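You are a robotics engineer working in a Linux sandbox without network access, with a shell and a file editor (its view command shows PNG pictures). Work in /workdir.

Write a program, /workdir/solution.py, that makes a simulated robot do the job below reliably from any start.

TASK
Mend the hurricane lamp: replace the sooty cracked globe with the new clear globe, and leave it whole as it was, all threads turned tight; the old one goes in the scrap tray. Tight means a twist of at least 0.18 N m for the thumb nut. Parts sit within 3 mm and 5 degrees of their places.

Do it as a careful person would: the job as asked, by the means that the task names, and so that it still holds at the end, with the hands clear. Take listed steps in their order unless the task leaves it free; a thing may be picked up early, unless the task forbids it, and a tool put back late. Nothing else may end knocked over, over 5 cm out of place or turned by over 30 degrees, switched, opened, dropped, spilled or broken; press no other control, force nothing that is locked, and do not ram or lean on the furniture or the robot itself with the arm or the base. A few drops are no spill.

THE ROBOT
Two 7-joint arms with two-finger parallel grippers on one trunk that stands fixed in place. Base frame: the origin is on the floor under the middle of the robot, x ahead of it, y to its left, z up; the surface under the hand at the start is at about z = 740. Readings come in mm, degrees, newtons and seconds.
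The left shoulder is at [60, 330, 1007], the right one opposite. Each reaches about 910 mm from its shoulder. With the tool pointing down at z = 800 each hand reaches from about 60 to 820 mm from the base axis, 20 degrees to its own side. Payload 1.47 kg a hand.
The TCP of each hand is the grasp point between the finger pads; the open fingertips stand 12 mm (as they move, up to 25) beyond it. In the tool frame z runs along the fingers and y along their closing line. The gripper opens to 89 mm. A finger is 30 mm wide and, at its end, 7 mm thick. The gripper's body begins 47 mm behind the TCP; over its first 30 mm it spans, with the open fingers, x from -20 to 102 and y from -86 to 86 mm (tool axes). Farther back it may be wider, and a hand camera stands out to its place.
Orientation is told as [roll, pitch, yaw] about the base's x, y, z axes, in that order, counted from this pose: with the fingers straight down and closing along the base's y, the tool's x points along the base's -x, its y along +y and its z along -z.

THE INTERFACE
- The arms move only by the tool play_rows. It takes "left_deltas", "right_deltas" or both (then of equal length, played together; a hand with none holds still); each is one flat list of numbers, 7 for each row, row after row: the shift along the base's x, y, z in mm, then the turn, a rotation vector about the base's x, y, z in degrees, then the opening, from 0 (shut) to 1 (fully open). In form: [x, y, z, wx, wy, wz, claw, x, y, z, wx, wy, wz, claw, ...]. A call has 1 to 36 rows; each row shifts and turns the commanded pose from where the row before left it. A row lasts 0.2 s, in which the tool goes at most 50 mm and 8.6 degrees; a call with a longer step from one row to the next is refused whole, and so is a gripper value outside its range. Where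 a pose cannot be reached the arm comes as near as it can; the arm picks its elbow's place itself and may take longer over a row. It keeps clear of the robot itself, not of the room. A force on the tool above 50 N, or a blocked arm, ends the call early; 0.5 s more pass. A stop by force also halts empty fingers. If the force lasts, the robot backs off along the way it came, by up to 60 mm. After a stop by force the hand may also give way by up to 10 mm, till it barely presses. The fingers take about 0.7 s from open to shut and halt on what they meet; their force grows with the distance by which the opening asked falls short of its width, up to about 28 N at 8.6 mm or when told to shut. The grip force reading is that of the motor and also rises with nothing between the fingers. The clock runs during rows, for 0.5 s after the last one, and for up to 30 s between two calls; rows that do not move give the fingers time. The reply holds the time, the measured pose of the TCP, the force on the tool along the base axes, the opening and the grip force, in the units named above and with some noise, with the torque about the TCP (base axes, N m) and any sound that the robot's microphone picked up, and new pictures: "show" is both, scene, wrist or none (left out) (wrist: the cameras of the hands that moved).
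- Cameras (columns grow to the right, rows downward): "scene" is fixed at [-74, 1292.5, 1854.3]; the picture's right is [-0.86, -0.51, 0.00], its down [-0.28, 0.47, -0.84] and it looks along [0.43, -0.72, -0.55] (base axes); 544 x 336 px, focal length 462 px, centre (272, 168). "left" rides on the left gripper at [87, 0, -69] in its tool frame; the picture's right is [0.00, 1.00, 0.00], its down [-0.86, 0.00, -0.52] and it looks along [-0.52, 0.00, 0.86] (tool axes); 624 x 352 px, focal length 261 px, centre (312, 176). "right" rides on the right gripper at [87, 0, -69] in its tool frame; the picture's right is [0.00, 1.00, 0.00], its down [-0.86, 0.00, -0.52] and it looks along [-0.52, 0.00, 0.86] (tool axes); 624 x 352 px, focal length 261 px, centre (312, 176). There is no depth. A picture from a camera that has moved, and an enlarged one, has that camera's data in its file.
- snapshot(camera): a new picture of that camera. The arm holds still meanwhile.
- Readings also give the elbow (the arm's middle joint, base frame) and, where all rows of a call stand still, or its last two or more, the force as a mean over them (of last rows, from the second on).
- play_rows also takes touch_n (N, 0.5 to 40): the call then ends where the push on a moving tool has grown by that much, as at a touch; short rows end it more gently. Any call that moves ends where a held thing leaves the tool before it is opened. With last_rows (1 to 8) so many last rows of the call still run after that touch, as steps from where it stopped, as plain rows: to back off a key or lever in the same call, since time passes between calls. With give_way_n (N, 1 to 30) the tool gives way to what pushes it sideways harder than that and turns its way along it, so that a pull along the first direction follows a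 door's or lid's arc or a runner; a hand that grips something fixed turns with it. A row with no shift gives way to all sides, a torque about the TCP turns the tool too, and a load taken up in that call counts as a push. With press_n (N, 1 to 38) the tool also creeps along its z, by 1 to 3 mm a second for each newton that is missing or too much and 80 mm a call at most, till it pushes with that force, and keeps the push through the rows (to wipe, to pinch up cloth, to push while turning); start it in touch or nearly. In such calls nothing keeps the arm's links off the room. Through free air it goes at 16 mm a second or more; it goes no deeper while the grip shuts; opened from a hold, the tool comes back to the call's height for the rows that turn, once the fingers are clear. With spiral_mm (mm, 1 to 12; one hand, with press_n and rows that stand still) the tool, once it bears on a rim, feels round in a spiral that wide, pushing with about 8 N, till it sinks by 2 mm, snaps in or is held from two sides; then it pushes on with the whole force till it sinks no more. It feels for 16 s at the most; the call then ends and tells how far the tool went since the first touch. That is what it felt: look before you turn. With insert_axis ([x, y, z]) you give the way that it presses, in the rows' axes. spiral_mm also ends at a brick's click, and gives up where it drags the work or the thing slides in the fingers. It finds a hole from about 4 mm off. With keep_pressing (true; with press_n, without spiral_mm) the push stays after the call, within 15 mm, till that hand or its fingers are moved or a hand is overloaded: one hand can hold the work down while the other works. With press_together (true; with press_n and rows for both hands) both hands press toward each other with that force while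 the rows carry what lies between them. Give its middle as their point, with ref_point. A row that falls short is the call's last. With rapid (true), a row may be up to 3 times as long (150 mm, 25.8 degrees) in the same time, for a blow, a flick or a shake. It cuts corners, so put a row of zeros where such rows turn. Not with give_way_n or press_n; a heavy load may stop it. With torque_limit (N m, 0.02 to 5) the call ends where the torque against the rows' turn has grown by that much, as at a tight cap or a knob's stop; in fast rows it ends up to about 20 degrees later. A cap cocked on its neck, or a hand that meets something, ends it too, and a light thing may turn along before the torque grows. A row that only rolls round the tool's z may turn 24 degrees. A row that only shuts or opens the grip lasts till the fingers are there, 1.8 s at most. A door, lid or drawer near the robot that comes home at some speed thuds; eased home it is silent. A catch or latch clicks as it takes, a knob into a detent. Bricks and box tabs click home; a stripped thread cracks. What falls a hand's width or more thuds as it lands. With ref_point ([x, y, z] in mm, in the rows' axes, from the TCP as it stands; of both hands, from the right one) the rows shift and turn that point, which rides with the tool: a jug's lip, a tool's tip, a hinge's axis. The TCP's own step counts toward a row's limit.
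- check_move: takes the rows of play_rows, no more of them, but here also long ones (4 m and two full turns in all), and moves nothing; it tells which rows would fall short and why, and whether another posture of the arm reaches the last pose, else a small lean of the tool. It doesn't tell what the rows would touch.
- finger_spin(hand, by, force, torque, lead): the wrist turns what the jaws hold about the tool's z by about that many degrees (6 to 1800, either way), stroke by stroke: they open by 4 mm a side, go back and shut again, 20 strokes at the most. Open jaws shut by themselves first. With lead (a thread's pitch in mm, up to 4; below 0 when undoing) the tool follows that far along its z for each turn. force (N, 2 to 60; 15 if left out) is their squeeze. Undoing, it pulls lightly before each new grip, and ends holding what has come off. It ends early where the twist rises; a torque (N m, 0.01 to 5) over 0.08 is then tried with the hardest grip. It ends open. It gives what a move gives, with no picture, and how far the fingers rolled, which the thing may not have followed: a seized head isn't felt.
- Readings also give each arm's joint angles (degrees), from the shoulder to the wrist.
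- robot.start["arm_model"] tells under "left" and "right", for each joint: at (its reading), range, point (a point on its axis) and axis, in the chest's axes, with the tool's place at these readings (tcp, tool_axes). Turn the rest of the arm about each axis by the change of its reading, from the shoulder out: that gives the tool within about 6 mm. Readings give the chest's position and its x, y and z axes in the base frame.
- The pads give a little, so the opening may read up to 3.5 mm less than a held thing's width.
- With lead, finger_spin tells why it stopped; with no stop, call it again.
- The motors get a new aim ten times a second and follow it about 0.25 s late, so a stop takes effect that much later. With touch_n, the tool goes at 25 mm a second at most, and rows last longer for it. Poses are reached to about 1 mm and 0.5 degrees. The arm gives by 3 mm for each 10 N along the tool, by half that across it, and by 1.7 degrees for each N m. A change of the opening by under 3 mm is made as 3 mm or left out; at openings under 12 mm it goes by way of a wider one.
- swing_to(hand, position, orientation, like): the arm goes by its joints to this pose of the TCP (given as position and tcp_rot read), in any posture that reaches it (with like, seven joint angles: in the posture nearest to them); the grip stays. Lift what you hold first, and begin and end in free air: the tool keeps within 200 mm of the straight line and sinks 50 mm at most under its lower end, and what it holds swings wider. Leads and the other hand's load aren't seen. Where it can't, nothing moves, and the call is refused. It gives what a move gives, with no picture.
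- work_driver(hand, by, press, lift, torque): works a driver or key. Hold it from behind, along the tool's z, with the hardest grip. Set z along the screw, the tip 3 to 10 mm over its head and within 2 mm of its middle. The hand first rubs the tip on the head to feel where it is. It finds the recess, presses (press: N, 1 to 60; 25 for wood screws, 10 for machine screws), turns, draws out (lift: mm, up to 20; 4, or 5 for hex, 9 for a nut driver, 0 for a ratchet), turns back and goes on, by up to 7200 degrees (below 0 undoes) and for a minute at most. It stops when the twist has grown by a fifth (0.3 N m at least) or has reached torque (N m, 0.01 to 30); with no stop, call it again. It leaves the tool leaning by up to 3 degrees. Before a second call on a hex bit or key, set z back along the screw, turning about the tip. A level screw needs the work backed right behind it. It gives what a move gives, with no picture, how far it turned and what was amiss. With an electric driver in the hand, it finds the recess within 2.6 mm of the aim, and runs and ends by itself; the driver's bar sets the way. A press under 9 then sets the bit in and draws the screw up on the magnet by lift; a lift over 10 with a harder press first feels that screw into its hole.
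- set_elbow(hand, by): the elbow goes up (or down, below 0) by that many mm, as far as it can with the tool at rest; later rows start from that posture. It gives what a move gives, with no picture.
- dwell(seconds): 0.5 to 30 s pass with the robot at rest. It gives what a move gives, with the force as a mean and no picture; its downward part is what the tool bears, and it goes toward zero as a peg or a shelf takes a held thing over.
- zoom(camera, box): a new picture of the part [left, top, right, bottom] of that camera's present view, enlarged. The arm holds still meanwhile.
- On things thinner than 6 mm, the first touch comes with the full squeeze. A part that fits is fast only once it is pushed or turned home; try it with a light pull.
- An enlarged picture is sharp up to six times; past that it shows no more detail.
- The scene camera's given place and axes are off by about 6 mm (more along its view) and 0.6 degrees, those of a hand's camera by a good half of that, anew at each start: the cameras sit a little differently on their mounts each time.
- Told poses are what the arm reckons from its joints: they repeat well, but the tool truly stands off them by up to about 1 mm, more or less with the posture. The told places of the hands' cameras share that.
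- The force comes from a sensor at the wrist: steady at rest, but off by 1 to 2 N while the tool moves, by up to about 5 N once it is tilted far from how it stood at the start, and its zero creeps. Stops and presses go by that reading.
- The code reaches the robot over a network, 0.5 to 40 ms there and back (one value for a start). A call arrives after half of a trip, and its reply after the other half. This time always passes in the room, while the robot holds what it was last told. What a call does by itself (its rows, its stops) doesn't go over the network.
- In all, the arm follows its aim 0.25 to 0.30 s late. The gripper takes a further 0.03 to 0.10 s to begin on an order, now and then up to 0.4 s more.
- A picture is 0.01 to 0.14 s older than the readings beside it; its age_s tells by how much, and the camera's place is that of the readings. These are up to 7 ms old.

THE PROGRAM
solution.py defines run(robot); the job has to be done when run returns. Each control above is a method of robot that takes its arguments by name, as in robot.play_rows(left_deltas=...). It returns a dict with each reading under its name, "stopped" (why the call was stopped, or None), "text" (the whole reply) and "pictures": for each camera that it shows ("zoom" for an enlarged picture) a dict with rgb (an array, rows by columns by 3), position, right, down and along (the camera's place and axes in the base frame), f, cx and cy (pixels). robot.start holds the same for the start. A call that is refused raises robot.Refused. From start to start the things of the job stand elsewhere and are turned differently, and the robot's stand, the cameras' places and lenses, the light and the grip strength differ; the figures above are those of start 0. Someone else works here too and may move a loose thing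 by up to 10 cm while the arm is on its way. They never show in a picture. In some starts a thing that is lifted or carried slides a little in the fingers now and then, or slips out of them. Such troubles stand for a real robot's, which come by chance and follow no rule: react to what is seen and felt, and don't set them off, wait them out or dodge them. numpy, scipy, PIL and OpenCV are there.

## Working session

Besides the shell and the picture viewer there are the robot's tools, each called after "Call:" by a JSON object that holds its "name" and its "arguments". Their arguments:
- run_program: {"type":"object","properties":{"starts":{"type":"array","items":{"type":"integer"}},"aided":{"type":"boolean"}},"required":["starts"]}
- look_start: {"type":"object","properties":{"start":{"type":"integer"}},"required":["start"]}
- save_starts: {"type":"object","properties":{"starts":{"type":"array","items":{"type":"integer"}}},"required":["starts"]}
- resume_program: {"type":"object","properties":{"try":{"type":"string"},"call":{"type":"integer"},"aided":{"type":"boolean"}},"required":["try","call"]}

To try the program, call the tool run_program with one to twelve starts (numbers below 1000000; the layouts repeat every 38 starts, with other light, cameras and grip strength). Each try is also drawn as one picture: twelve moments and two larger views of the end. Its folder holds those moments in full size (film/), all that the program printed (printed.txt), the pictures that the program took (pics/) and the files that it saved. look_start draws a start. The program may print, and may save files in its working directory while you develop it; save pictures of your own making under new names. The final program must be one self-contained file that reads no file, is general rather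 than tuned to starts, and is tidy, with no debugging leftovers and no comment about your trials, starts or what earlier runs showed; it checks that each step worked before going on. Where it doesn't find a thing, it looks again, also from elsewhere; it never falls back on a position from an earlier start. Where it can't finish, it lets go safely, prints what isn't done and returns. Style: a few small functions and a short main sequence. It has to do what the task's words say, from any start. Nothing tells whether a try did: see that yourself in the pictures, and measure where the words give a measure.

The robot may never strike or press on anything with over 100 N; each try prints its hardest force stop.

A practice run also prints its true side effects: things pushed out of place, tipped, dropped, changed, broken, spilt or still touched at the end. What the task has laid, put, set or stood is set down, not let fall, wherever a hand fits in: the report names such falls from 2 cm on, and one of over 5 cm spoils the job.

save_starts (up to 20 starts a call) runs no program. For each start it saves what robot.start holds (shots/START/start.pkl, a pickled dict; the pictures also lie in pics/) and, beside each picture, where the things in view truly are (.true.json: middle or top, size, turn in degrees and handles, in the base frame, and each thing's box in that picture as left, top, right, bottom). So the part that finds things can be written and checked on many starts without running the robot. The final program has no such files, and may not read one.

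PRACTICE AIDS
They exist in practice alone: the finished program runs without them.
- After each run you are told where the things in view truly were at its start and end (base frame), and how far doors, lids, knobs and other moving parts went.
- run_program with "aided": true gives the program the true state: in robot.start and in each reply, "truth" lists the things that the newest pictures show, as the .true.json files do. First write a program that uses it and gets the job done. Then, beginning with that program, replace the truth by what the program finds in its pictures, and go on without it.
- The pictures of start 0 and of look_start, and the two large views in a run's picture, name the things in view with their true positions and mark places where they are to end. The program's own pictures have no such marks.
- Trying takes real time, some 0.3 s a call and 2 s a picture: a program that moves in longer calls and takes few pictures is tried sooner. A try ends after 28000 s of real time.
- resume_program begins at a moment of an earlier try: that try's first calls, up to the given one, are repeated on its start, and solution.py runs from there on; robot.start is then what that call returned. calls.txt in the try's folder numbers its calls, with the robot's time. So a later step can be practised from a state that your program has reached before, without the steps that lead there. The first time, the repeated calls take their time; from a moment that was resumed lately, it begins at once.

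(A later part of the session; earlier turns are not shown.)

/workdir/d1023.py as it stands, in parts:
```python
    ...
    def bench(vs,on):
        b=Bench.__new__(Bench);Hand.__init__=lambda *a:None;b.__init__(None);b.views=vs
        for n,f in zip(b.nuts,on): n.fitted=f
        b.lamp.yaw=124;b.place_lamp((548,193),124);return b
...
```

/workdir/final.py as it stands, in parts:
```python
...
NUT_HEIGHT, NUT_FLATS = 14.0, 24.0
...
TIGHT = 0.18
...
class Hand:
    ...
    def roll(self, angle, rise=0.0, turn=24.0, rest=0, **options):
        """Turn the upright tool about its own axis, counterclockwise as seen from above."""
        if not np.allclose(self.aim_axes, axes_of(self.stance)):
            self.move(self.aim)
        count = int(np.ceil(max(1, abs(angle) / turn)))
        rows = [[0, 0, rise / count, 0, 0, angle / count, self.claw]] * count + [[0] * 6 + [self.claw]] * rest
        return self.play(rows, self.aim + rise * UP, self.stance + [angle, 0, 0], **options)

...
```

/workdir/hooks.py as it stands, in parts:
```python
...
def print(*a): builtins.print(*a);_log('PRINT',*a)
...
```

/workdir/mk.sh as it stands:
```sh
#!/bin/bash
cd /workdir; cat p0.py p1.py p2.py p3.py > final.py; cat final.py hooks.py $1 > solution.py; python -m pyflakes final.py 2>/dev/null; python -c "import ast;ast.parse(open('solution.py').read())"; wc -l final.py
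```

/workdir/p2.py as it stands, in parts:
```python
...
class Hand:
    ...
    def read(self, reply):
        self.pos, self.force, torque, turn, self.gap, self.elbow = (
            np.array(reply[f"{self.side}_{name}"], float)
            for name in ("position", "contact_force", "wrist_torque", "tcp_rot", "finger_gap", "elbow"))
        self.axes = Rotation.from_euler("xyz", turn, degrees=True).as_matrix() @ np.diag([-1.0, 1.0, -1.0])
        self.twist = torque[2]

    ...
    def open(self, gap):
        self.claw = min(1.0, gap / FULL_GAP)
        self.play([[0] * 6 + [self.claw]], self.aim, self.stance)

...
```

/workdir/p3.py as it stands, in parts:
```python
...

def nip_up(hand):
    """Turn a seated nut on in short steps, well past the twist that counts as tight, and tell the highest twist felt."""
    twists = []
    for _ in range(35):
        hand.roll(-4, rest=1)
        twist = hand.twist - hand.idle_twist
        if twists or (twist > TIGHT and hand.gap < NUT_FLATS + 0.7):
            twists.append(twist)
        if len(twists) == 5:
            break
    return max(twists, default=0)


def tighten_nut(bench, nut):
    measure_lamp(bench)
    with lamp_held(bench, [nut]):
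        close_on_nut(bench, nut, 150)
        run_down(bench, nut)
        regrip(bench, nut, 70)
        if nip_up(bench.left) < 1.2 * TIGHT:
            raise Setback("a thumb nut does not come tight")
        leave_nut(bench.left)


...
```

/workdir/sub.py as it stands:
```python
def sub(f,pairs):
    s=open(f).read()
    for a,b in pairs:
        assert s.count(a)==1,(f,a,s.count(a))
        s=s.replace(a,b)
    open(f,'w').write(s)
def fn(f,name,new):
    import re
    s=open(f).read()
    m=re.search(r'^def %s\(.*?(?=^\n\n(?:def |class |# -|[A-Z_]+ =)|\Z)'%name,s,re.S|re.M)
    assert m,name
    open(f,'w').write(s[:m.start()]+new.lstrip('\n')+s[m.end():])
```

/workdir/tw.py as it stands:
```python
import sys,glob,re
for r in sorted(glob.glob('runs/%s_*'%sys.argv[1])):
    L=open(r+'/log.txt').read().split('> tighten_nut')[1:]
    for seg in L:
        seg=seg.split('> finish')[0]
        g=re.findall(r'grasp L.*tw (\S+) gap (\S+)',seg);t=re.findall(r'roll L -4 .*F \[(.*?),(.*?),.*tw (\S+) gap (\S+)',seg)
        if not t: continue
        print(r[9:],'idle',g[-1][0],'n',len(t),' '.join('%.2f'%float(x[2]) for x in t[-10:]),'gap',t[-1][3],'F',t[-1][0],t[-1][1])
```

Call:
{"name": "run_program", "arguments": {"starts": [2079,2080,2081,2083,204,11,78], "aided": true}}

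```text
start 2079: the program ran to its end; ended at 1188 s after 765 calls; force stops 0; side effects: none; picture: runs/094_start2079/film.png
truly, at the start (base frame, mm): lamp tank middle [671.0, 66.0, 831.0], turned -113.0 degrees; clear globe middle [469.0, -129.0, 795.0], turned 170.0 degrees; lamp crown middle [671.0, 66.0, 934.0], turned -113.0 degrees; thumb nut middle [698.0, 129.0, 918.0], turned -113.0 degrees; thumb nut middle [645.0, 3.0, 918.0], turned -113.0 degrees; sooty cracked globe middle [671.0, 66.0, 851.0], turned -113.0 degrees; scrap tray top [699.0, -142.0, 744.0], turned -104.0 degrees
truly, at the end (base frame, mm): lamp tank middle [661.0, 60.0, 831.0], turned -107.0 degrees; clear globe middle [661.0, 61.0, 851.0], turned 154.0 degrees; lamp crown middle [661.0, 60.0, 934.0], turned -106.0 degrees; thumb nut middle [680.0, 125.0, 918.0], turned -7.0 degrees; thumb nut middle [641.0, -5.0, 918.0], turned 32.0 degrees; sooty cracked globe middle [701.0, -145.0, 799.0], turned -58.0 degrees; perch ring middle [565.0, 470.0, 746.0], turned -90.0 degrees; feeder dish middle [555.0, 710.0, 800.0], turned -90.0 degrees
tighten nut: a thumb nut does not come tight
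tighten nut: a thumb nut does not come tight
The lamp is mended.

start 2080: the program ran to its end; ended at 1048 s after 614 calls; force stops 0; side effects: none; picture: runs/094_start2080/film.png
truly, at the start (base frame, mm): lamp tank middle [672.0, 84.0, 831.0], turned -106.0 degrees; clear globe middle [551.0, -98.0, 795.0], turned 152.0 degrees; lamp crown middle [672.0, 84.0, 934.0], turned -106.0 degrees; thumb nut middle [691.0, 149.0, 918.0], turned -106.0 degrees; thumb nut middle [653.0, 19.0, 918.0], turned -106.0 degrees; sooty cracked globe middle [672.0, 84.0, 851.0], turned -106.0 degrees; scrap tray top [754.0, -172.0, 744.0], turned -91.0 degrees
truly, at the end (base frame, mm): lamp tank middle [671.0, 86.0, 831.0], turned -105.0 degrees; clear globe middle [672.0, 86.0, 851.0], turned 130.0 degrees; lamp crown middle [671.0, 86.0, 934.0], turned -105.0 degrees; thumb nut middle [688.0, 152.0, 918.0], turned 31.0 degrees; thumb nut middle [654.0, 21.0, 918.0], turned 17.0 degrees; sooty cracked globe middle [752.0, -171.0, 799.0], turned -122.0 degrees
The lamp is mended.

start 2081: the program ran to its end; ended at 1084 s after 627 calls; force stops 0; side effects: none; picture: runs/094_start2081/film.png
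truly, at the start (base frame, mm): lamp tank middle [590.0, 159.0, 831.0], turned -114.0 degrees; clear globe middle [350.0, -17.0, 795.0], turned -41.0 degrees; lamp crown middle [590.0, 159.0, 934.0], turned -114.0 degrees; thumb nut middle [618.0, 221.0, 918.0], turned -114.0 degrees; thumb nut middle [562.0, 97.0, 918.0], turned -114.0 degrees; sooty cracked globe middle [590.0, 159.0, 851.0], turned -114.0 degrees; scrap tray top [656.0, -37.0, 744.0], turned -83.0 degrees
truly, at the end (base frame, mm): lamp tank middle [591.0, 161.0, 831.0], turned -117.0 degrees; clear globe middle [592.0, 163.0, 851.0], turned 27.0 degrees; lamp crown middle [591.0, 161.0, 934.0], turned -117.0 degrees; thumb nut middle [622.0, 222.0, 918.0], turned -18.0 degrees; thumb nut middle [560.0, 101.0, 918.0], turned 113.0 degrees; sooty cracked globe middle [655.0, -37.0, 799.0], turned -177.0 degrees; perch ring middle [565.0, 570.0, 746.0], turned -90.0 degrees
fit crown: the crown hangs badly in the fingers
start nut: the thumb nut is not where it was
The lamp is mended.

start 2083: the program ran to its end; ended at 955 s after 591 calls; force stops 0; side effects: none; picture: runs/094_start2083/film.png
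truly, at the start (base frame, mm): lamp tank middle [597.0, 44.0, 831.0], turned -96.0 degrees; clear globe middle [378.0, -46.0, 795.0], turned 136.0 degrees; lamp crown middle [597.0, 44.0, 934.0], turned -96.0 degrees; thumb nut middle [604.0, 112.0, 918.0], turned -96.0 degrees; thumb nut middle [590.0, -24.0, 918.0], turned -96.0 degrees; sooty cracked globe middle [597.0, 44.0, 851.0], turned -96.0 degrees; scrap tray top [623.0, -166.0, 744.0], turned -70.0 degrees; scrap tray middle [623.0, -166.0, 752.0], turned -70.0 degrees
truly, at the end (base frame, mm): lamp tank middle [596.0, 46.0, 831.0], turned -91.0 degrees; clear globe middle [596.0, 46.0, 851.0], turned 137.0 degrees; lamp crown middle [596.0, 46.0, 934.0], turned -91.0 degrees; thumb nut middle [598.0, 114.0, 918.0], turned 115.0 degrees; thumb nut middle [594.0, -22.0, 918.0], turned 59.0 degrees; sooty cracked globe middle [621.0, -163.0, 799.0], turned -119.0 degrees; scrap tray top [623.0, -166.0, 744.0], turned -70.0 degrees; perch ring middle [565.0, 420.0, 746.0], turned -90.0 degrees
The lamp is mended.

start 204: the program ran to its end; ended at 1016 s after 593 calls; force stops 0; side effects: none; picture: runs/094_start204/film.png
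truly, at the start (base frame, mm): lamp tank middle [554.0, 176.0, 831.0], turned -6.0 degrees; clear globe middle [551.0, 26.0, 795.0], turned -34.0 degrees; lamp crown middle [554.0, 176.0, 934.0], turned -6.0 degrees; thumb nut middle [486.0, 183.0, 918.0], turned -6.0 degrees; thumb nut middle [621.0, 169.0, 918.0], turned -6.0 degrees; sooty cracked globe middle [554.0, 176.0, 851.0], turned -6.0 degrees; scrap tray top [716.0, -25.0, 744.0], turned -66.0 degrees
truly, at the end (base frame, mm): lamp tank middle [557.0, 180.0, 831.0], turned -10.0 degrees; clear globe middle [557.0, 181.0, 851.0], turned -25.0 degrees; lamp crown middle [557.0, 180.0, 934.0], turned -10.0 degrees; thumb nut middle [490.0, 191.0, 918.0], turned 76.0 degrees; thumb nut middle [624.0, 168.0, 918.0], turned 114.0 degrees; sooty cracked globe middle [717.0, -26.0, 799.0], turned -15.0 degrees; perch ring middle [615.0, 570.0, 746.0], turned -90.0 degrees
fit crown: the crown is not where it was
The lamp is mended.

start 11: the program ran to its end; ended at 1182 s after 703 calls; force stops 0; side effects: none; picture: runs/094_start11/film.png
truly, at the start (base frame, mm): lamp tank middle [644.0, 119.0, 831.0], turned -114.0 degrees; clear globe middle [637.0, -75.0, 795.0], turned 126.0 degrees; lamp crown middle [644.0, 119.0, 934.0], turned -114.0 degrees; thumb nut middle [672.0, 181.0, 918.0], turned -114.0 degrees; thumb nut middle [616.0, 57.0, 918.0], turned -114.0 degrees; sooty cracked globe middle [644.0, 119.0, 851.0], turned -114.0 degrees; scrap tray top [788.0, -123.0, 744.0], turned -87.0 degrees
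truly, at the end (base frame, mm): lamp tank middle [647.0, 119.0, 831.0], turned -113.0 degrees; clear globe middle [649.0, 119.0, 851.0], turned 89.0 degrees; lamp crown middle [648.0, 119.0, 934.0], turned -113.0 degrees; thumb nut middle [674.0, 181.0, 918.0], turned 32.0 degrees; thumb nut middle [620.0, 56.0, 918.0], turned -24.0 degrees
fit crown: the crown does not go down over the stud
The lamp is mended.

start 78: the program ran to its end; ended at 963 s after 615 calls; force stops 0; side effects: none; picture: runs/094_start78/film.png
truly, at the start (base frame, mm): lamp tank middle [584.0, 201.0, 831.0], turned -71.0 degrees; clear globe middle [544.0, -197.0, 795.0], turned 33.0 degrees; lamp crown middle [584.0, 201.0, 934.0], turned -71.0 degrees; thumb nut middle [562.0, 265.0, 918.0], turned -71.0 degrees; thumb nut middle [607.0, 136.0, 918.0], turned -71.0 degrees; sooty cracked globe middle [584.0, 201.0, 851.0], turned -71.0 degrees; scrap tray top [522.0, -14.0, 744.0], turned -103.0 degrees; scrap tray middle [522.0, -14.0, 752.0], turned -103.0 degrees
truly, at the end (base frame, mm): lamp tank middle [579.0, 200.0, 831.0], turned -69.0 degrees; clear globe middle [580.0, 200.0, 851.0], turned 39.0 degrees; lamp crown middle [579.0, 200.0, 934.0], turned -69.0 degrees; thumb nut middle [555.0, 264.0, 918.0], turned 84.0 degrees; thumb nut middle [603.0, 137.0, 918.0], turned 43.0 degrees; sooty cracked globe middle [522.0, -16.0, 799.0], turned -80.0 degrees; scrap tray top [522.0, -14.0, 744.0], turned -103.0 degrees; perch ring middle [565.0, 470.0, 746.0], turned -90.0 degrees; feeder dish middle [555.0, 710.0, 800.0], turned -90.0 degrees
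The lamp is mended.
```

```bash
cd /workdir && cp final.py solution.py; python tw.py 094; awk '/> tighten_nut/{c++} c>=1' runs/094_start2079/log.txt | grep -v "PIC\|fit_circle\|find\|place_lamp\|settle\|creep" | sed 's/pos \[[^]]*\]//; s/J \[.*//' | cut -c1-120 | head -90
```

```text
start11 idle 0.03 n 12 0.06 0.01 0.08 0.19 0.17 0.22 0.30 0.33 0.39 0.47 gap 24.1 F 1.8  -2.9
start11 idle 0.03 n 12 0.10 0.06 0.05 -0.03 0.18 0.22 0.29 0.31 0.35 0.34 gap 24.1 F 0.8  -0.3
start204 idle 0.04 n 14 0.10 0.08 0.06 -0.03 0.18 0.22 0.30 0.33 0.47 0.45 gap 24.0 F 0.5  -2.7
start204 idle 0.01 n 12 0.02 0.05 0.13 0.14 0.16 0.25 0.30 0.36 0.40 0.40 gap 24.0 F -0.1  2.4
start2079 idle -0.02 n 35 0.02 -0.01 0.04 0.03 0.03 0.04 0.03 0.03 0.05 0.05 gap 23.7 F 2.5  1.6
start2079 idle -0.01 n 10 0.11 0.08 -0.03 0.00 0.02 0.20 0.29 0.25 0.28 0.24 gap 23.9 F 2.6  1.2
start2079 idle -0.01 n 35 0.00 0.00 0.02 0.01 0.01 0.03 -0.03 -0.02 0.02 0.00 gap 25.6 F -0.3  0.5
start2079 idle 0.01 n 31 0.02 0.04 0.03 0.03 0.03 0.20 0.02 0.20 0.11 0.48 gap 23.9 F -2.4  3.6
start2080 idle 0.01 n 12 0.10 0.07 0.03 0.08 0.16 0.24 0.23 0.27 0.27 0.30 gap 23.5 F 1.0  -2.3
start2080 idle 0.02 n 13 0.13 0.06 0.04 -0.01 0.11 0.26 0.29 0.32 0.30 0.39 gap 24.0 F -3.7  -1.2
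start2081 idle -0.02 n 15 0.06 0.03 -0.02 0.14 0.15 0.31 0.36 0.48 0.51 0.41 gap 24.0 F 2.0  -2.7
start2081 idle 0 n 12 0.16 0.09 0.06 0.00 0.04 0.19 0.23 0.27 0.31 0.37 gap 24.0 F 0.0  -0.1
start2083 idle 0 n 12 -0.03 -0.07 0.07 0.10 0.13 0.19 0.28 0.27 0.28 0.44 gap 24.1 F 3.2  -0.8
start2083 idle -0.02 n 12 0.11 0.12 0.06 0.01 -0.10 0.17 0.24 0.26 0.29 0.37 gap 24.1 F -1.0  -2.5
start78 idle -0.01 n 8 0.09 0.08 0.14 0.18 0.23 0.26 0.37 0.38 gap 23.9 F -0.3  -1.0
start78 idle -0.02 n 12 0.12 0.11 0.04 0.04 -0.04 0.20 0.20 0.31 0.39 0.43 gap 23.5 F 1.9  -0.4
 656.9  > tighten_nut thumb nut
 656.9   > measure_lamp 
 683.0   grasp R lamp -> None  F [0.1, 0.5, 1.7] tw 0.04 gap 13.6 
 683.0   > pinpoint L thumb nut [-18.18, 0.0, 0.0]
 692.6   roll L 150.0 -> True  F [0.2, 0.5, -0.2] tw 0 gap 44.0 
 698.3   grasp L thumb nut -> None  F [0.0, 0.9, 2.2] tw 0 gap 25.2 
 698.3   > run_down thumb nut
 701.9    roll L -300 -1.13 -> True  F [0.0, 1.2, 2.6] tw 0.03 gap 24.8 
 706.0    roll L 299.9 -> True  F [0.0, 0.1, -0.3] tw -0.01 gap 35.6 
 710.1    grasp L thumb nut -> None  F [1.2, 0.8, -0.2] tw 0 gap 23.9 
 713.3    roll L -300 -1.13 -> True  F [-0.1, 0.8, 1.9] tw 0.02 gap 23.7 
 717.4    roll L 300.0 -> True  F [0.2, -0.1, -0.6] tw 0.01 gap 35.6 
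 721.6    grasp L thumb nut -> None  F [1.2, 2.1, -0.4] tw 0.01 gap 25.2 
 725.1    roll L -300 -1.13 -> True  F [2.5, 1.8, 0.6] tw -0.01 gap 25.2 
 729.2    roll L 300.0 -> True  F [0.3, 0.3, -0.2] tw -0.01 gap 36.0 
 733.2    grasp L thumb nut -> None  F [-0.7, 0.0, 0.2] tw -0.01 gap 25.2 
 737.4    roll L -300 -1.13 -> False  F [0.4, 0.6, -0.2] tw 0.04 gap 24.8 
 740.6   roll L 173.3 -> True  F [0.1, 0.2, -0.2] tw 0 gap 35.6 
 742.5   grasp L thumb nut -> None  F [-0.2, 0.2, -0.2] tw -0.02 gap 23.9 
 743.4   roll L -4 -> True  F [0.1, 0.4, -0.2] tw 0.01 gap 23.9 
 744.4   roll L -4 -> True  F [0.2, 0.3, -0.3] tw 0.01 gap 23.9 
 745.3   roll L -4 -> True  F [0.0, 0.3, -0.2] tw 0 gap 23.9 
 746.3   roll L -4 -> True  F [0.0, 0.1, -0.4] tw 0.01 gap 23.9 
 747.2   roll L -4 -> True  F [0.1, 0.1, -0.2] tw 0.02 gap 23.9 
 748.2   roll L -4 -> True  F [-0.1, 0.6, -0.3] tw 0.01 gap 23.9 
 749.1   roll L -4 -> True  F [0.0, 0.4, -0.1] tw 0.02 gap 23.9 
 750.1   roll L -4 -> True  F [-0.1, 0.0, 0.2] tw 0.01 gap 23.9 
 751.0   roll L -4 -> True  F [-0.1, 0.2, -0.2] tw 0.02 gap 23.9 
 752.0   roll L -4 -> True  F [0.7, 0.5, -0.1] tw 0.01 gap 23.9 
 753.0   roll L -4 -> True  F [-0.1, 0.7, -0.3] tw 0.03 gap 23.9 
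 753.9   roll L -4 -> True  F [0.0, 0.5, -0.2] tw 0.02 gap 23.9 
 754.9   roll L -4 -> True  F [-0.2, 0.1, -0.1] tw 0.03 gap 23.9 
 755.8   roll L -4 -> True  F [0.0, 0.1, -0.2] tw 0.02 gap 23.9 
 756.8   roll L -4 -> True  F [0.5, 0.7, -0.2] tw 0.01 gap 23.7 
 757.7   roll L -4 -> True  F [-0.1, 0.0, -0.2] tw 0.03 gap 23.7 
 758.7   roll L -4 -> True  F [0.1, 0.2, -0.3] tw 0.02 gap 23.7 
 759.6   roll L -4 -> True  F [0.2, 0.2, -0.3] tw 0.03 gap 23.7 
 760.6   roll L -4 -> True  F [-0.2, 0.1, -0.2] tw 0.02 gap 23.7 
 761.5   roll L -4 -> True  F [0.0, 0.3, 0.0] tw 0.03 gap 23.7 
 762.5   roll L -4 -> True  F [0.2, 0.3, -0.3] tw 0.01 gap 23.7 
 763.4   roll L -4 -> True  F [2.1, 0.9, -0.3] tw 0.03 gap 23.7 
 764.4   roll L -4 -> True  F [0.6, 0.6, -0.2] tw 0.03 gap 23.7 
 765.3   roll L -4 -> True  F [1.4, 2.0, -0.2] tw 0.04 gap 23.7 
 766.3   roll L -4 -> True  F [1.6, 2.1, -0.3] tw 0.04 gap 23.7 
 767.2   roll L -4 -> True  F [0.4, 1.1, 0.1] tw 0.02 gap 23.7 
 768.3   roll L -4 -> True  F [-0.2, 1.5, 0.0] tw -0.01 gap 23.7 
 769.2   roll L -4 -> True  F [2.3, 1.5, -0.2] tw 0.04 gap 23.7 
 770.2   roll L -4 -> True  F [0.9, 0.5, -0.2] tw 0.03 gap 23.7 
 771.1   roll L -4 -> True  F [0.7, 0.3, -0.1] tw 0.03 gap 23.7 
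 772.1   roll L -4 -> True  F [2.4, 1.6, -0.1] tw 0.04 gap 23.7 
 773.0   roll L -4 -> True  F [1.5, 2.3, -0.1] tw 0.03 gap 23.7 
 774.0   roll L -4 -> True  F [0.8, 2.7, 0.4] tw 0.03 gap 23.7 
 775.0   roll L -4 -> True  F [2.4, 1.8, -0.2] tw 0.05 gap 23.7 
 775.9   roll L -4 -> True  F [2.5, 1.6, -0.3] tw 0.05 gap 23.7 
 775.9  PRINT tighten nut: a thumb nut does not come tight
 775.9  > stand_clear 
 778.6   > free_lamp 
 793.3  > survey 
 804.3  > take_stock 
 804.3   > search scrap tray (_,_,_,_)
 804.3   > search old globe (_,_,_,_)
 804.3  > tighten_nut thumb nut
 804.3   > measure_lamp 
 840.3   grasp R lamp -> None  F [-1.0, 0.0, 1.5] tw 0.06 gap 14.0 
 840.3   > pinpoint L thumb nut [-18.24, 0.0, 0.0]
 850.5   roll L 150.0 -> True  F [0.0, 0.0, -0.4] tw 0 gap 43.5 
 856.2   grasp L thumb nut -> None  F [1.5, 1.4, -0.2] tw 0 gap 23.9 
 856.2   > run_down thumb nut
 864.2    roll L -300 -1.13 -> False  F [-0.2, 0.3, -0.3] tw -0.11 gap 23.7 
 867.5   roll L 200.4 -> True  F [-0.2, -0.5, -0.2] tw 0 gap 35.6 
 869.2   grasp L thumb nut -> None  F [0.3, 0.3, 0.4] tw -0.01 gap 25.6 
 870.1   roll L -4 -> True  F [0.2, 0.2, 0.1] tw 0.11 gap 25.6 
 871.1   roll L -4 -> True  F [0.3, -0.3, -0.1] tw 0.08 gap 25.2 
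 872.0   roll L -4 -> True  F [-0.1, 0.6, 2.1] tw -0.03 gap 24.8 
 873.0   roll L -4 -> True  F [-0.7, 0.8, 2.2] tw 0 gap 24.4 
 874.0   roll L -4 -> True  F [-1.4, 0.8, 2.3] tw 0.02 gap 23.9 
 874.9   roll L -4 -> True  F [0.7, -0.5, -0.2] tw 0.2 gap 23.7 
 875.9   roll L -4 -> True  F [0.4, -0.3, -0.2] tw 0.29 gap 23.7 
 876.8   roll L -4 -> True  F [2.1, 1.3, 1.3] tw 0.25 gap 23.9 
 877.8   roll L -4 -> True  F [2.4, 1.5, 0.9] tw 0.28 gap 23.9 
 878.7   roll L -4 -> True  F [2.6, 1.2, -0.2] tw 0.24 gap 23.9 
 880.8   > free_lamp 
 895.5  > tighten_nut thumb nut
 895.5   > measure_lamp 
 919.0   grasp R lamp -> None  F [0.9, 1.6, 0.7] tw -0.02 gap 13.6 
 919.0   > pinpoint L thumb nut [-29.95, 0.0, 0.0]
 933.2   roll L 150.0 -> True  F [0.0, -0.1, -0.3] tw 0 gap 44.0 
 938.9   grasp L thumb nut -> None  F [2.0, 0.3, -0.3] tw -0.01 gap 25.2 
 938.9   > run_down thumb nut
 942.1    roll L -300 -1.13 -> True  F [-0.3, 0.7, -0.3] tw -0.03 gap 25.2 
```

```bash
cd /workdir && awk '/> tighten_nut/{c++} c>=3' runs/094_start2079/log.txt | grep -v "PIC\|fit_circle\|find\|settle\|creep" | cut -c1-175 | awk '!/roll L -4 /{print;next}{n++; if(n>58||n%6==0)print}'
```

```text
 895.5  > tighten_nut thumb nut
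 895.5   > measure_lamp 
 901.1    place_lamp [661.02, 58.82, 740.0] 73.5 -> None
 901.1    place_lamp [661.63, 59.62, 927.34] 73.9 -> None
 919.0   grasp R lamp -> None pos [671.4, 128.8, 877.9] F [0.9, 1.6, 0.7] tw -0.02 gap 13.6 J [64, 65, -23, 59, -64, 61, -64]
 919.0   > pinpoint L thumb nut [-29.95, 0.0, 0.0]
 933.2   roll L 150.0 -> True pos [643.5, -5.2, 975.6] F [0.0, -0.1, -0.3] tw 0 gap 44.0 J [27, 47, 6, 48, -4, 86, 152]
 938.9   grasp L thumb nut -> None pos [642.8, -5.3, 942.3] F [2.0, 0.3, -0.3] tw -0.01 gap 25.2 J [26, 45, 6, 56, -4, 79, 152]
 938.9   > run_down thumb nut
 942.1    roll L -300 -1.13 -> True pos [642.4, -5.7, 941.6] F [-0.3, 0.7, -0.3] tw -0.03 gap 25.2 J [5, 55, 54, 54, -42, 87, -134]
 946.4    roll L 300.0 -> True pos [641.9, -5.5, 941.4] F [-0.2, -0.1, -0.3] tw -0.01 gap 36.0 J [26, 45, 8, 56, -6, 79, 152]
 951.2    grasp L thumb nut -> None pos [642.7, -6.1, 941.4] F [2.0, 0.9, -0.3] tw -0.03 gap 23.7 J [26, 46, 8, 55, -6, 80, 152]
 955.3    roll L -300 -1.13 -> True pos [642.9, -5.8, 940.6] F [2.0, 2.4, -0.3] tw 0.02 gap 23.7 J [6, 55, 52, 54, -40, 86, -135]
 959.4    roll L 300.0 -> True pos [642.1, -6.5, 941.4] F [-0.4, -0.1, -0.2] tw 0 gap 35.6 J [25, 46, 9, 55, -7, 80, 153]
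 963.4    grasp L thumb nut -> None pos [643.2, -5.6, 940.9] F [0.1, 0.0, -0.2] tw -0.01 gap 25.2 J [25, 46, 9, 55, -7, 80, 152]
 966.5    roll L -300 -1.13 -> True pos [642.9, -5.6, 940.0] F [2.1, 1.0, 1.9] tw -0.03 gap 25.2 J [6, 55, 53, 54, -41, 86, -134]
 970.6    roll L 300.1 -> True pos [642.5, -5.2, 939.3] F [-0.3, 0.1, -0.4] tw 0 gap 36.0 J [26, 45, 8, 56, -5, 79, 152]
 974.8    grasp L thumb nut -> None pos [642.9, -6.4, 939.7] F [2.6, 0.3, -0.1] tw -0.03 gap 25.2 J [26, 46, 8, 56, -6, 79, 152]
 978.3    roll L -300 -1.13 -> True pos [643.4, -5.9, 939.0] F [1.1, 2.4, 0.9] tw 0.01 gap 25.2 J [6, 55, 52, 54, -40, 86, -135]
 982.5    roll L 299.9 -> True pos [642.0, -6.9, 938.6] F [-0.2, 0.0, 0.2] tw 0 gap 36.0 J [25, 46, 9, 56, -7, 79, 153]
 986.4    grasp L thumb nut -> None pos [643.0, -5.6, 939.4] F [1.0, 0.5, 1.3] tw 0 gap 23.9 J [25, 46, 9, 56, -7, 79, 152]
 989.1    roll L -300 -1.13 -> False pos [642.3, -5.6, 939.0] F [-0.1, 0.6, 0.5] tw 0 gap 23.9 J [21, 46, 17, 56, -13, 79, 96]
 991.0   roll L -21.2 -> True pos [642.5, -5.5, 939.1] F [-0.1, 0.1, -0.2] tw -0.01 gap 35.6 J [19, 47, 20, 56, -15, 80, 76]
 995.0   grasp L thumb nut -> None pos [642.6, -5.6, 939.3] F [-0.4, 0.4, -0.3] tw -0.01 gap 25.6 J [19, 46, 20, 56, -15, 80, 76]
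1000.7   roll L -4 -> True pos [642.5, -5.5, 939.3] F [0.2, -0.2, -0.3] tw 0.01 gap 25.6 J [18, 47, 24, 56, -17, 80, 53]
1006.4   roll L -4 -> True pos [642.5, -5.4, 939.2] F [-1.0, 0.6, 0.1] tw 0 gap 25.6 J [16, 48, 27, 55, -20, 81, 30]
1012.1   roll L -4 -> True pos [642.5, -5.3, 939.2] F [0.1, 0.4, -0.1] tw -0.02 gap 25.6 J [15, 49, 30, 55, -22, 82, 7]
1017.9   roll L -4 -> True pos [642.5, -5.3, 939.1] F [-0.3, 0.1, -0.2] tw 0 gap 25.6 J [13, 49, 33, 55, -25, 82, -16]
1023.6   roll L -4 -> True pos [642.5, -5.4, 939.1] F [-0.2, 0.0, -0.4] tw 0.01 gap 25.6 J [11, 51, 39, 55, -30, 83, -38]
1028.3  PRINT tighten nut: a thumb nut does not come tight
1028.3  > stand_clear 
1031.0   > free_lamp 
1047.7  > survey 
1059.0   place_lamp [663.5, 59.0, 740.0] 73.5 -> None
1059.0  > take_stock 
1059.0   > search scrap tray (_,_,_,_)
1059.0   > search old globe (_,_,_,_)
1059.0  > tighten_nut thumb nut
1059.0   > measure_lamp 
1078.0    place_lamp [662.0, 59.0, 740.0] 73.5 -> None
1078.0    place_lamp [661.83, 59.82, 925.59] 73.8 -> None
1094.7   grasp R lamp -> None pos [671.8, 129.1, 878.0] F [0.6, 0.3, 0.4] tw -0.09 gap 13.6 J [64, 65, -23, 59, -64, 61, -64]
1094.7   > pinpoint L thumb nut [-29.93, 0.0, 0.0]
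1110.5   roll L 149.9 -> True pos [641.5, -6.5, 974.6] F [0.0, -0.2, 0.0] tw -0.01 gap 44.0 J [27, 46, 6, 48, -4, 85, 152]
1116.1   grasp L thumb nut -> None pos [642.5, -5.6, 939.0] F [1.8, 1.7, 1.1] tw -0.03 gap 25.2 J [25, 45, 9, 56, -6, 79, 152]
1116.1   > run_down thumb nut
1118.5    roll L -300 -1.13 -> False pos [642.0, -5.6, 938.9] F [0.1, 1.2, 1.2] tw 0.01 gap 25.2 J [21, 46, 17, 57, -13, 79, 92]
1120.2   roll L -16.7 -> True pos [642.1, -5.7, 938.9] F [-0.1, 0.1, -0.3] tw -0.01 gap 36.0 J [20, 46, 20, 56, -14, 79, 76]
1124.2   grasp L thumb nut -> None pos [641.7, -5.7, 939.3] F [-1.1, 1.1, -0.1] tw 0.01 gap 23.7 J [20, 46, 20, 56, -14, 79, 76]
1125.2   roll L -4 -> True pos [641.7, -5.7, 939.3] F [-0.4, 0.3, -0.1] tw 0 gap 23.7 J [19, 46, 20, 56, -15, 79, 72]
1130.9   roll L -4 -> True pos [641.6, -5.5, 939.2] F [0.0, 0.2, -0.1] tw 0 gap 23.7 J [18, 47, 24, 57, -17, 80, 50]
1136.6   roll L -4 -> True pos [642.1, -5.3, 939.2] F [0.1, 0.0, -0.2] tw -0.02 gap 23.7 J [16, 47, 27, 56, -20, 80, 27]
1142.3   roll L -4 -> True pos [642.2, -5.3, 939.2] F [0.3, 0.8, -0.1] tw 0.01 gap 23.7 J [15, 48, 30, 56, -22, 81, 4]
1147.0   roll L -4 -> True pos [642.3, -5.3, 939.2] F [0.4, 3.2, 0.3] tw 0.03 gap 23.7 J [14, 49, 33, 55, -24, 82, -16]
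1148.0   roll L -4 -> True pos [642.3, -5.2, 939.2] F [-0.9, 1.9, 0.2] tw 0.03 gap 23.7 J [13, 49, 33, 55, -25, 82, -19]
1149.0   roll L -4 -> True pos [642.3, -5.2, 939.2] F [0.9, 2.7, 0.7] tw 0.03 gap 23.7 J [12, 50, 37, 55, -28, 83, -22]
1149.9   roll L -4 -> True pos [642.4, -5.3, 939.2] F [-1.5, 4.2, 0.1] tw 0.2 gap 23.7 J [12, 50, 37, 54, -28, 83, -26]
1150.9   roll L -4 -> True pos [642.1, -5.2, 939.2] F [0.6, 3.4, 0.5] tw 0.02 gap 23.7 J [11, 50, 38, 55, -28, 83, -30]
1152.0   roll L -4 -> True pos [642.0, -5.2, 939.2] F [-1.4, 3.0, 0.3] tw 0.2 gap 23.7 J [11, 50, 38, 55, -29, 83, -34]
1153.0   roll L -4 -> True pos [642.2, -5.4, 939.2] F [-2.5, 3.8, 3.9] tw 0.11 gap 23.7 J [11, 51, 39, 54, -29, 83, -38]
1153.9   roll L -4 -> True pos [641.9, -5.2, 939.2] F [-2.4, 3.6, 0.2] tw 0.48 gap 23.9 J [11, 51, 39, 54, -29, 84, -41]
1156.8   > free_lamp 
1173.8  > finish 
1173.8   > measure_lamp 
1179.6    place_lamp [661.83, 59.82, 740.0] 73.5 -> None
1179.6    place_lamp [661.52, 59.7, 925.51] 73.6 -> None
1188.0  PRINT The lamp is mended.
```

```bash
cd /workdir && python - <<'E'
import glob,re,numpy as np
S=[]
for f in sorted(glob.glob('runs/0[6-9]*/log.txt')):
    for seg in open(f).read().split('> tighten_nut')[1:]:
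        seg=seg.split('> finish')[0]
        g=re.findall(r'grasp L.*tw (\S+) gap (\S+)',seg);t=re.findall(r'roll L -4 .*F \[(.*?),(.*?),.*tw (\S+) gap (\S+)',seg)
        if not t: continue
        pre=re.findall(r'roll L -?[\d.]+ -> True.*tw (\S+) gap 3',seg)
        idle=float(pre[-1]) if pre else 0
        S.append((f[5:-8],idle,[float(x[2])-idle for x in t],[float(x[3]) for x in t],[np.hypot(float(x[0]),float(x[1])) for x in t]))
print(len(S), 'max',max(max(s[2]) for s in S))
print(np.bincount([len(s[2]) for s in S]))
for n,i,t,g,F in S:
    if min(t[-5:])<0.17 or len(t)>20 or max(t[-5:])<0.29: print(n,len(t),' '.join('%.2f'%x for x in t[-9:]),'| gap',g[-5:],'F %.1f'%F[-1])
print('min of max',sorted(round(max(s[2][-5:]),2) for s in S)[:20])
E
grep -l "does not come tight" runs/0[7-9]*/printed.txt
```

```text
185 max 0.53
[ 0  0  0  0  0  0  1  6 12  5  9 27 57 36 13  9  1  1  1  2  0  0  0  0
  0  0  0  0  0  0  0  1  0  0  0  4]
060_start157 35 -0.01 0.01 -0.03 -0.02 0.01 -0.01 -0.01 0.01 -0.01 | gap [25.3, 25.3, 25.3, 25.3, 25.3] F 0.5
060_start157 35 0.01 -0.02 0.02 0.03 0.00 0.00 0.00 0.00 0.02 | gap [24.0, 24.0, 24.0, 24.0, 24.0] F 0.1
061_start161 13 -0.06 0.10 0.12 0.18 0.24 0.25 0.15 0.26 0.27 | gap [23.7, 23.7, 23.7, 23.9, 23.9] F 3.4
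061_start169 6 0.08 0.18 0.13 0.21 0.26 0.30 | gap [24.4, 24.4, 24.4, 24.4, 24.4] F 0.2
061_start170 8 -0.04 0.05 0.08 0.18 0.15 0.21 0.21 0.28 | gap [23.5, 23.5, 23.5, 23.5, 23.5] F 0.6
062_start171 11 0.08 0.00 -0.04 0.12 0.19 0.10 0.24 0.23 0.31 | gap [23.5, 23.5, 23.5, 23.5, 23.5] F 1.8
062_start171 12 -0.04 0.02 0.05 0.17 0.19 0.14 0.28 0.35 0.40 | gap [23.5, 23.5, 23.5, 23.5, 23.5] F 2.2
062_start172 10 0.05 0.10 0.09 0.15 0.24 0.15 0.31 0.39 0.35 | gap [23.6, 23.6, 23.6, 23.6, 23.9] F 2.4
062_start173 11 -0.01 0.08 0.10 0.15 0.20 0.14 0.22 0.24 0.32 | gap [23.5, 23.5, 23.5, 23.5, 24.1] F 4.1
062_start177 13 0.03 0.03 -0.05 0.14 0.19 0.16 0.27 0.30 0.45 | gap [23.7, 23.7, 23.7, 24.1, 24.1] F 3.6
063_start185 11 0.08 0.09 0.02 0.02 0.20 0.16 0.18 0.30 0.28 | gap [23.5, 23.5, 23.5, 23.5, 23.5] F 0.9
063_start190 11 0.06 0.03 -0.03 0.13 0.23 0.16 0.23 0.33 0.35 | gap [23.6, 23.6, 23.6, 23.6, 23.9] F 0.9
068_start1005 11 0.08 0.06 0.04 -0.02 0.19 0.13 0.29 0.32 0.35 | gap [23.5, 23.5, 23.5, 23.5, 23.5] F 2.4
068_start1008 8 0.06 0.06 0.10 0.18 0.10 0.21 0.25 0.35 | gap [23.5, 23.5, 23.5, 23.5, 23.5] F 3.5
068_start1008 12 0.07 0.04 -0.06 0.17 0.19 0.16 0.30 0.32 0.39 | gap [23.5, 23.5, 23.5, 23.5, 23.5] F 3.0
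071_start1031 12 0.00 -0.01 0.05 0.06 0.16 0.17 0.30 0.30 0.37 | gap [23.6, 23.6, 23.6, 23.6, 23.6] F 2.2
071_start1035 12 0.14 0.11 0.02 -0.02 0.20 0.15 0.29 0.32 0.32 | gap [23.7, 23.7, 23.7, 23.7, 23.7] F 2.1
072_start1042 11 0.00 0.08 0.11 0.04 0.20 0.17 0.25 0.35 0.35 | gap [23.6, 23.6, 23.6, 23.6, 24.0] F 1.9
072_start1044 12 0.12 0.09 0.04 -0.05 0.21 0.14 0.34 0.37 0.35 | gap [23.7, 23.7, 23.7, 23.7, 23.7] F 3.7
094_start2079 35 -0.01 0.04 0.03 0.03 0.04 0.03 0.03 0.05 0.05 | gap [23.7, 23.7, 23.7, 23.7, 23.7] F 3.0
094_start2079 35 0.01 0.03 0.02 0.02 0.04 -0.02 -0.01 0.03 0.01 | gap [25.6, 25.6, 25.6, 25.6, 25.6] F 0.6
094_start2079 31 0.05 0.04 0.04 0.04 0.21 0.03 0.21 0.12 0.49 | gap [23.7, 23.7, 23.7, 23.7, 23.9] F 4.3
min of max [0.01, 0.02, 0.04, 0.05, 0.27, 0.28, 0.29, 0.29, 0.29, 0.29, 0.29, 0.3, 0.3, 0.3, 0.31, 0.31, 0.31, 0.31, 0.31, 0.32]
runs/070_start1018/printed.txt
runs/093_start2079/printed.txt
runs/093_start2081/printed.txt
runs/094_start2079/printed.txt
```

```bash
cd /workdir && grep "roll L -4 " runs/094_start204/log.txt | tail -2 | cut -c1-120; T=$(grep "roll L -4 " runs/094_start204/log.txt | tail -1 | awk '{print $1}'); grep -B1 -A1 " $T s" runs/094_start204/calls.txt
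cat > solution.py <<'E'
def run(robot):
    out=[]
    for i in range(40):
        r=robot.play_rows(left_deltas=[0,0,0,0,0,-4,0, 0,0,0,0,0,0,0])
        out.append('%.2f/%.1f'%(r['left_wrist_torque'][2],r['left_finger_gap']))
        if 'heard' in r['text'] or 'sound' in r['text'] or r['stopped']: print(i,r['stopped'],[l for l in r['text'].split('\n') if 'heard' in l or 'sound' in l])
    print(' '.join(out))
E
```

```text
 987.1   roll L -4 -> True pos [490.5, 192.4, 938.0] F [1.1, 2.0, -1.9] tw 0.4 gap 23.6 J [8, -2, 10, 124, 0, 58, 27]
 988.1   roll L -4 -> True pos [490.6, 192.5, 938.1] F [-0.1, 2.4, -0.6] tw 0.4 gap 24.0 J [8, -1, 10, 123, 0, 58, 23]
576 987.1 s play_rows
577 988.1 s play_rows
578 990.1 s play_rows
```

Call:
{"name": "resume_program", "arguments": {"try": "094_start204", "call": 577}}

```text
start 204: the program ran to its end; ended at 1028 s after 40 calls; force stops 0; side effects: hurr tank is still touched; hurr nut0 is still touched; picture: runs/095_start204/film.png
truly, at the start (base frame, mm): lamp tank middle [554.0, 176.0, 831.0], turned -6.0 degrees; clear globe middle [551.0, 26.0, 795.0], turned -34.0 degrees; lamp crown middle [554.0, 176.0, 934.0], turned -6.0 degrees; thumb nut middle [486.0, 183.0, 918.0], turned -6.0 degrees; thumb nut middle [621.0, 169.0, 918.0], turned -6.0 degrees; sooty cracked globe middle [554.0, 176.0, 851.0], turned -6.0 degrees; scrap tray top [716.0, -25.0, 744.0], turned -66.0 degrees
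truly, at the end (base frame, mm): lamp tank middle [560.0, 180.0, 832.0], turned -13.0 degrees; clear globe middle [561.0, 182.0, 851.0], turned -28.0 degrees; lamp crown middle [561.0, 180.0, 935.0], turned -13.0 degrees; thumb nut middle [494.0, 195.0, 919.0], turned 64.0 degrees; thumb nut middle [627.0, 165.0, 918.0], turned 111.0 degrees; sooty cracked globe middle [717.0, -26.0, 799.0], turned -15.0 degrees; scrap tray top [716.0, -25.0, 744.0], turned -66.0 degrees; scrap tray middle [716.0, -25.0, 752.0], turned -66.0 degrees; leaflet middle [950.0, 202.0, 873.0], turned -82.0 degrees; hanging eye middle [770.0, 540.0, 764.0], turned -90.0 degrees; perch ring middle [615.0, 570.0, 746.0], turned -90.0 degrees
0.42/24.0 0.38/24.4 0.33/24.8 0.30/25.2 0.20/25.6 0.21/25.6 0.11/25.6 0.12/25.2 0.07/24.8 -0.04/24.4 0.13/24.0 0.37/23.6 0.41/24.0 0.34/24.8 0.33/25.2 0.26/25.2 0.26/25.6 0.15/25.6 0.10/25.2 0.10/25.2 0.05/24.8 -0.02/24.4 0.17/23.6 0.44/23.6 0.41/24.4 0.32/24.8 0.26/25.2 0.29/25.2 0.21/25.6 0.19/25.6 0.17/25.2 0.16/25.2 0.04/24.8 -0.04/24.4 0.19/23.6 0.42/23.6 0.38/24.4 0.36/24.8 0.39/25.2 0.29/25.2
```

```bash
cd /workdir && python - <<'E'
from sub import *
fn('p3.py','nip_up','''
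def nip_up(hand):
    """Turn a seated nut on in short steps, and tell whether the twist stays well past the one that counts as tight."""
    twists = []
    for _ in range(45):
        hand.roll(-4, rest=1)
        twist = hand.twist - hand.idle_twist
        if twists or (twist > TIGHT and hand.gap < NUT_FLATS + 0.7):
            twists.append(twist)
        if len(twists) >= 5 and min(twists[-3:]) > TIGHT and max(twists[-3:]) > 1.4 * TIGHT:
            return True
    return False
''')
sub('p3.py',[("if nip_up(bench.left) < 1.2 * TIGHT:","if not nip_up(bench.left):")])
s=open('p3.py').read()
if not s.startswith('\n\n'): open('p3.py','w').write('\n'+s)
E
./mk.sh; cp final.py solution.py; cp final.py final_v13.py; for i in 0 1 2 3; do cp p$i.py p${i}_v13.py; done; diff final_v12.py final.py | tail -62 | head -40; awk 'length>130' final.py | wc -l; md5sum solution.py
```

```text
1528 final.py
<     `balks` are the poses that it has fallen short of.
---
>     `balks` are the poses that it has fallen short of. A right hand with an overexposed camera is `dazzled`: it goes by
>     what the left one sees.
299c300,302
<         self.gain, self.mount = first_gain(robot.start["pictures"][side]), np.zeros(6)
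---
>         picture = robot.start["pictures"][side]
>         self.gain, self.mount = first_gain(picture), np.zeros(6)
>         self.dazzled = side == "right" and np.mean(picture["rgb"].max(2) > 253) > 0.2
505a509
> 
885a890,891
>         if hand.dazzled:
>             return
1207c1213
<     """Turn a seated nut on in short steps, well past the twist that counts as tight, and tell the highest twist felt."""
---
>     """Turn a seated nut on in short steps, and tell whether the twist stays well past the one that counts as tight."""
1209c1215
<     for _ in range(35):
---
>     for _ in range(45):
1214,1216c1220,1222
<         if len(twists) == 5:
<             break
<     return max(twists, default=0)
---
>         if len(twists) >= 5 and min(twists[-3:]) > TIGHT and max(twists[-3:]) > 1.4 * TIGHT:
>             return True
>     return False
1225c1231
<         if nip_up(bench.left) < 1.2 * TIGHT:
---
>         if not nip_up(bench.left):
1377a1384,1394
> def stands_in_tray(bench, hand):
>     old = bench.old
>     if hand.dazzled:
>         survey(bench)
0
2cbff75831d38b53ff588691c197a39a  solution.py
```

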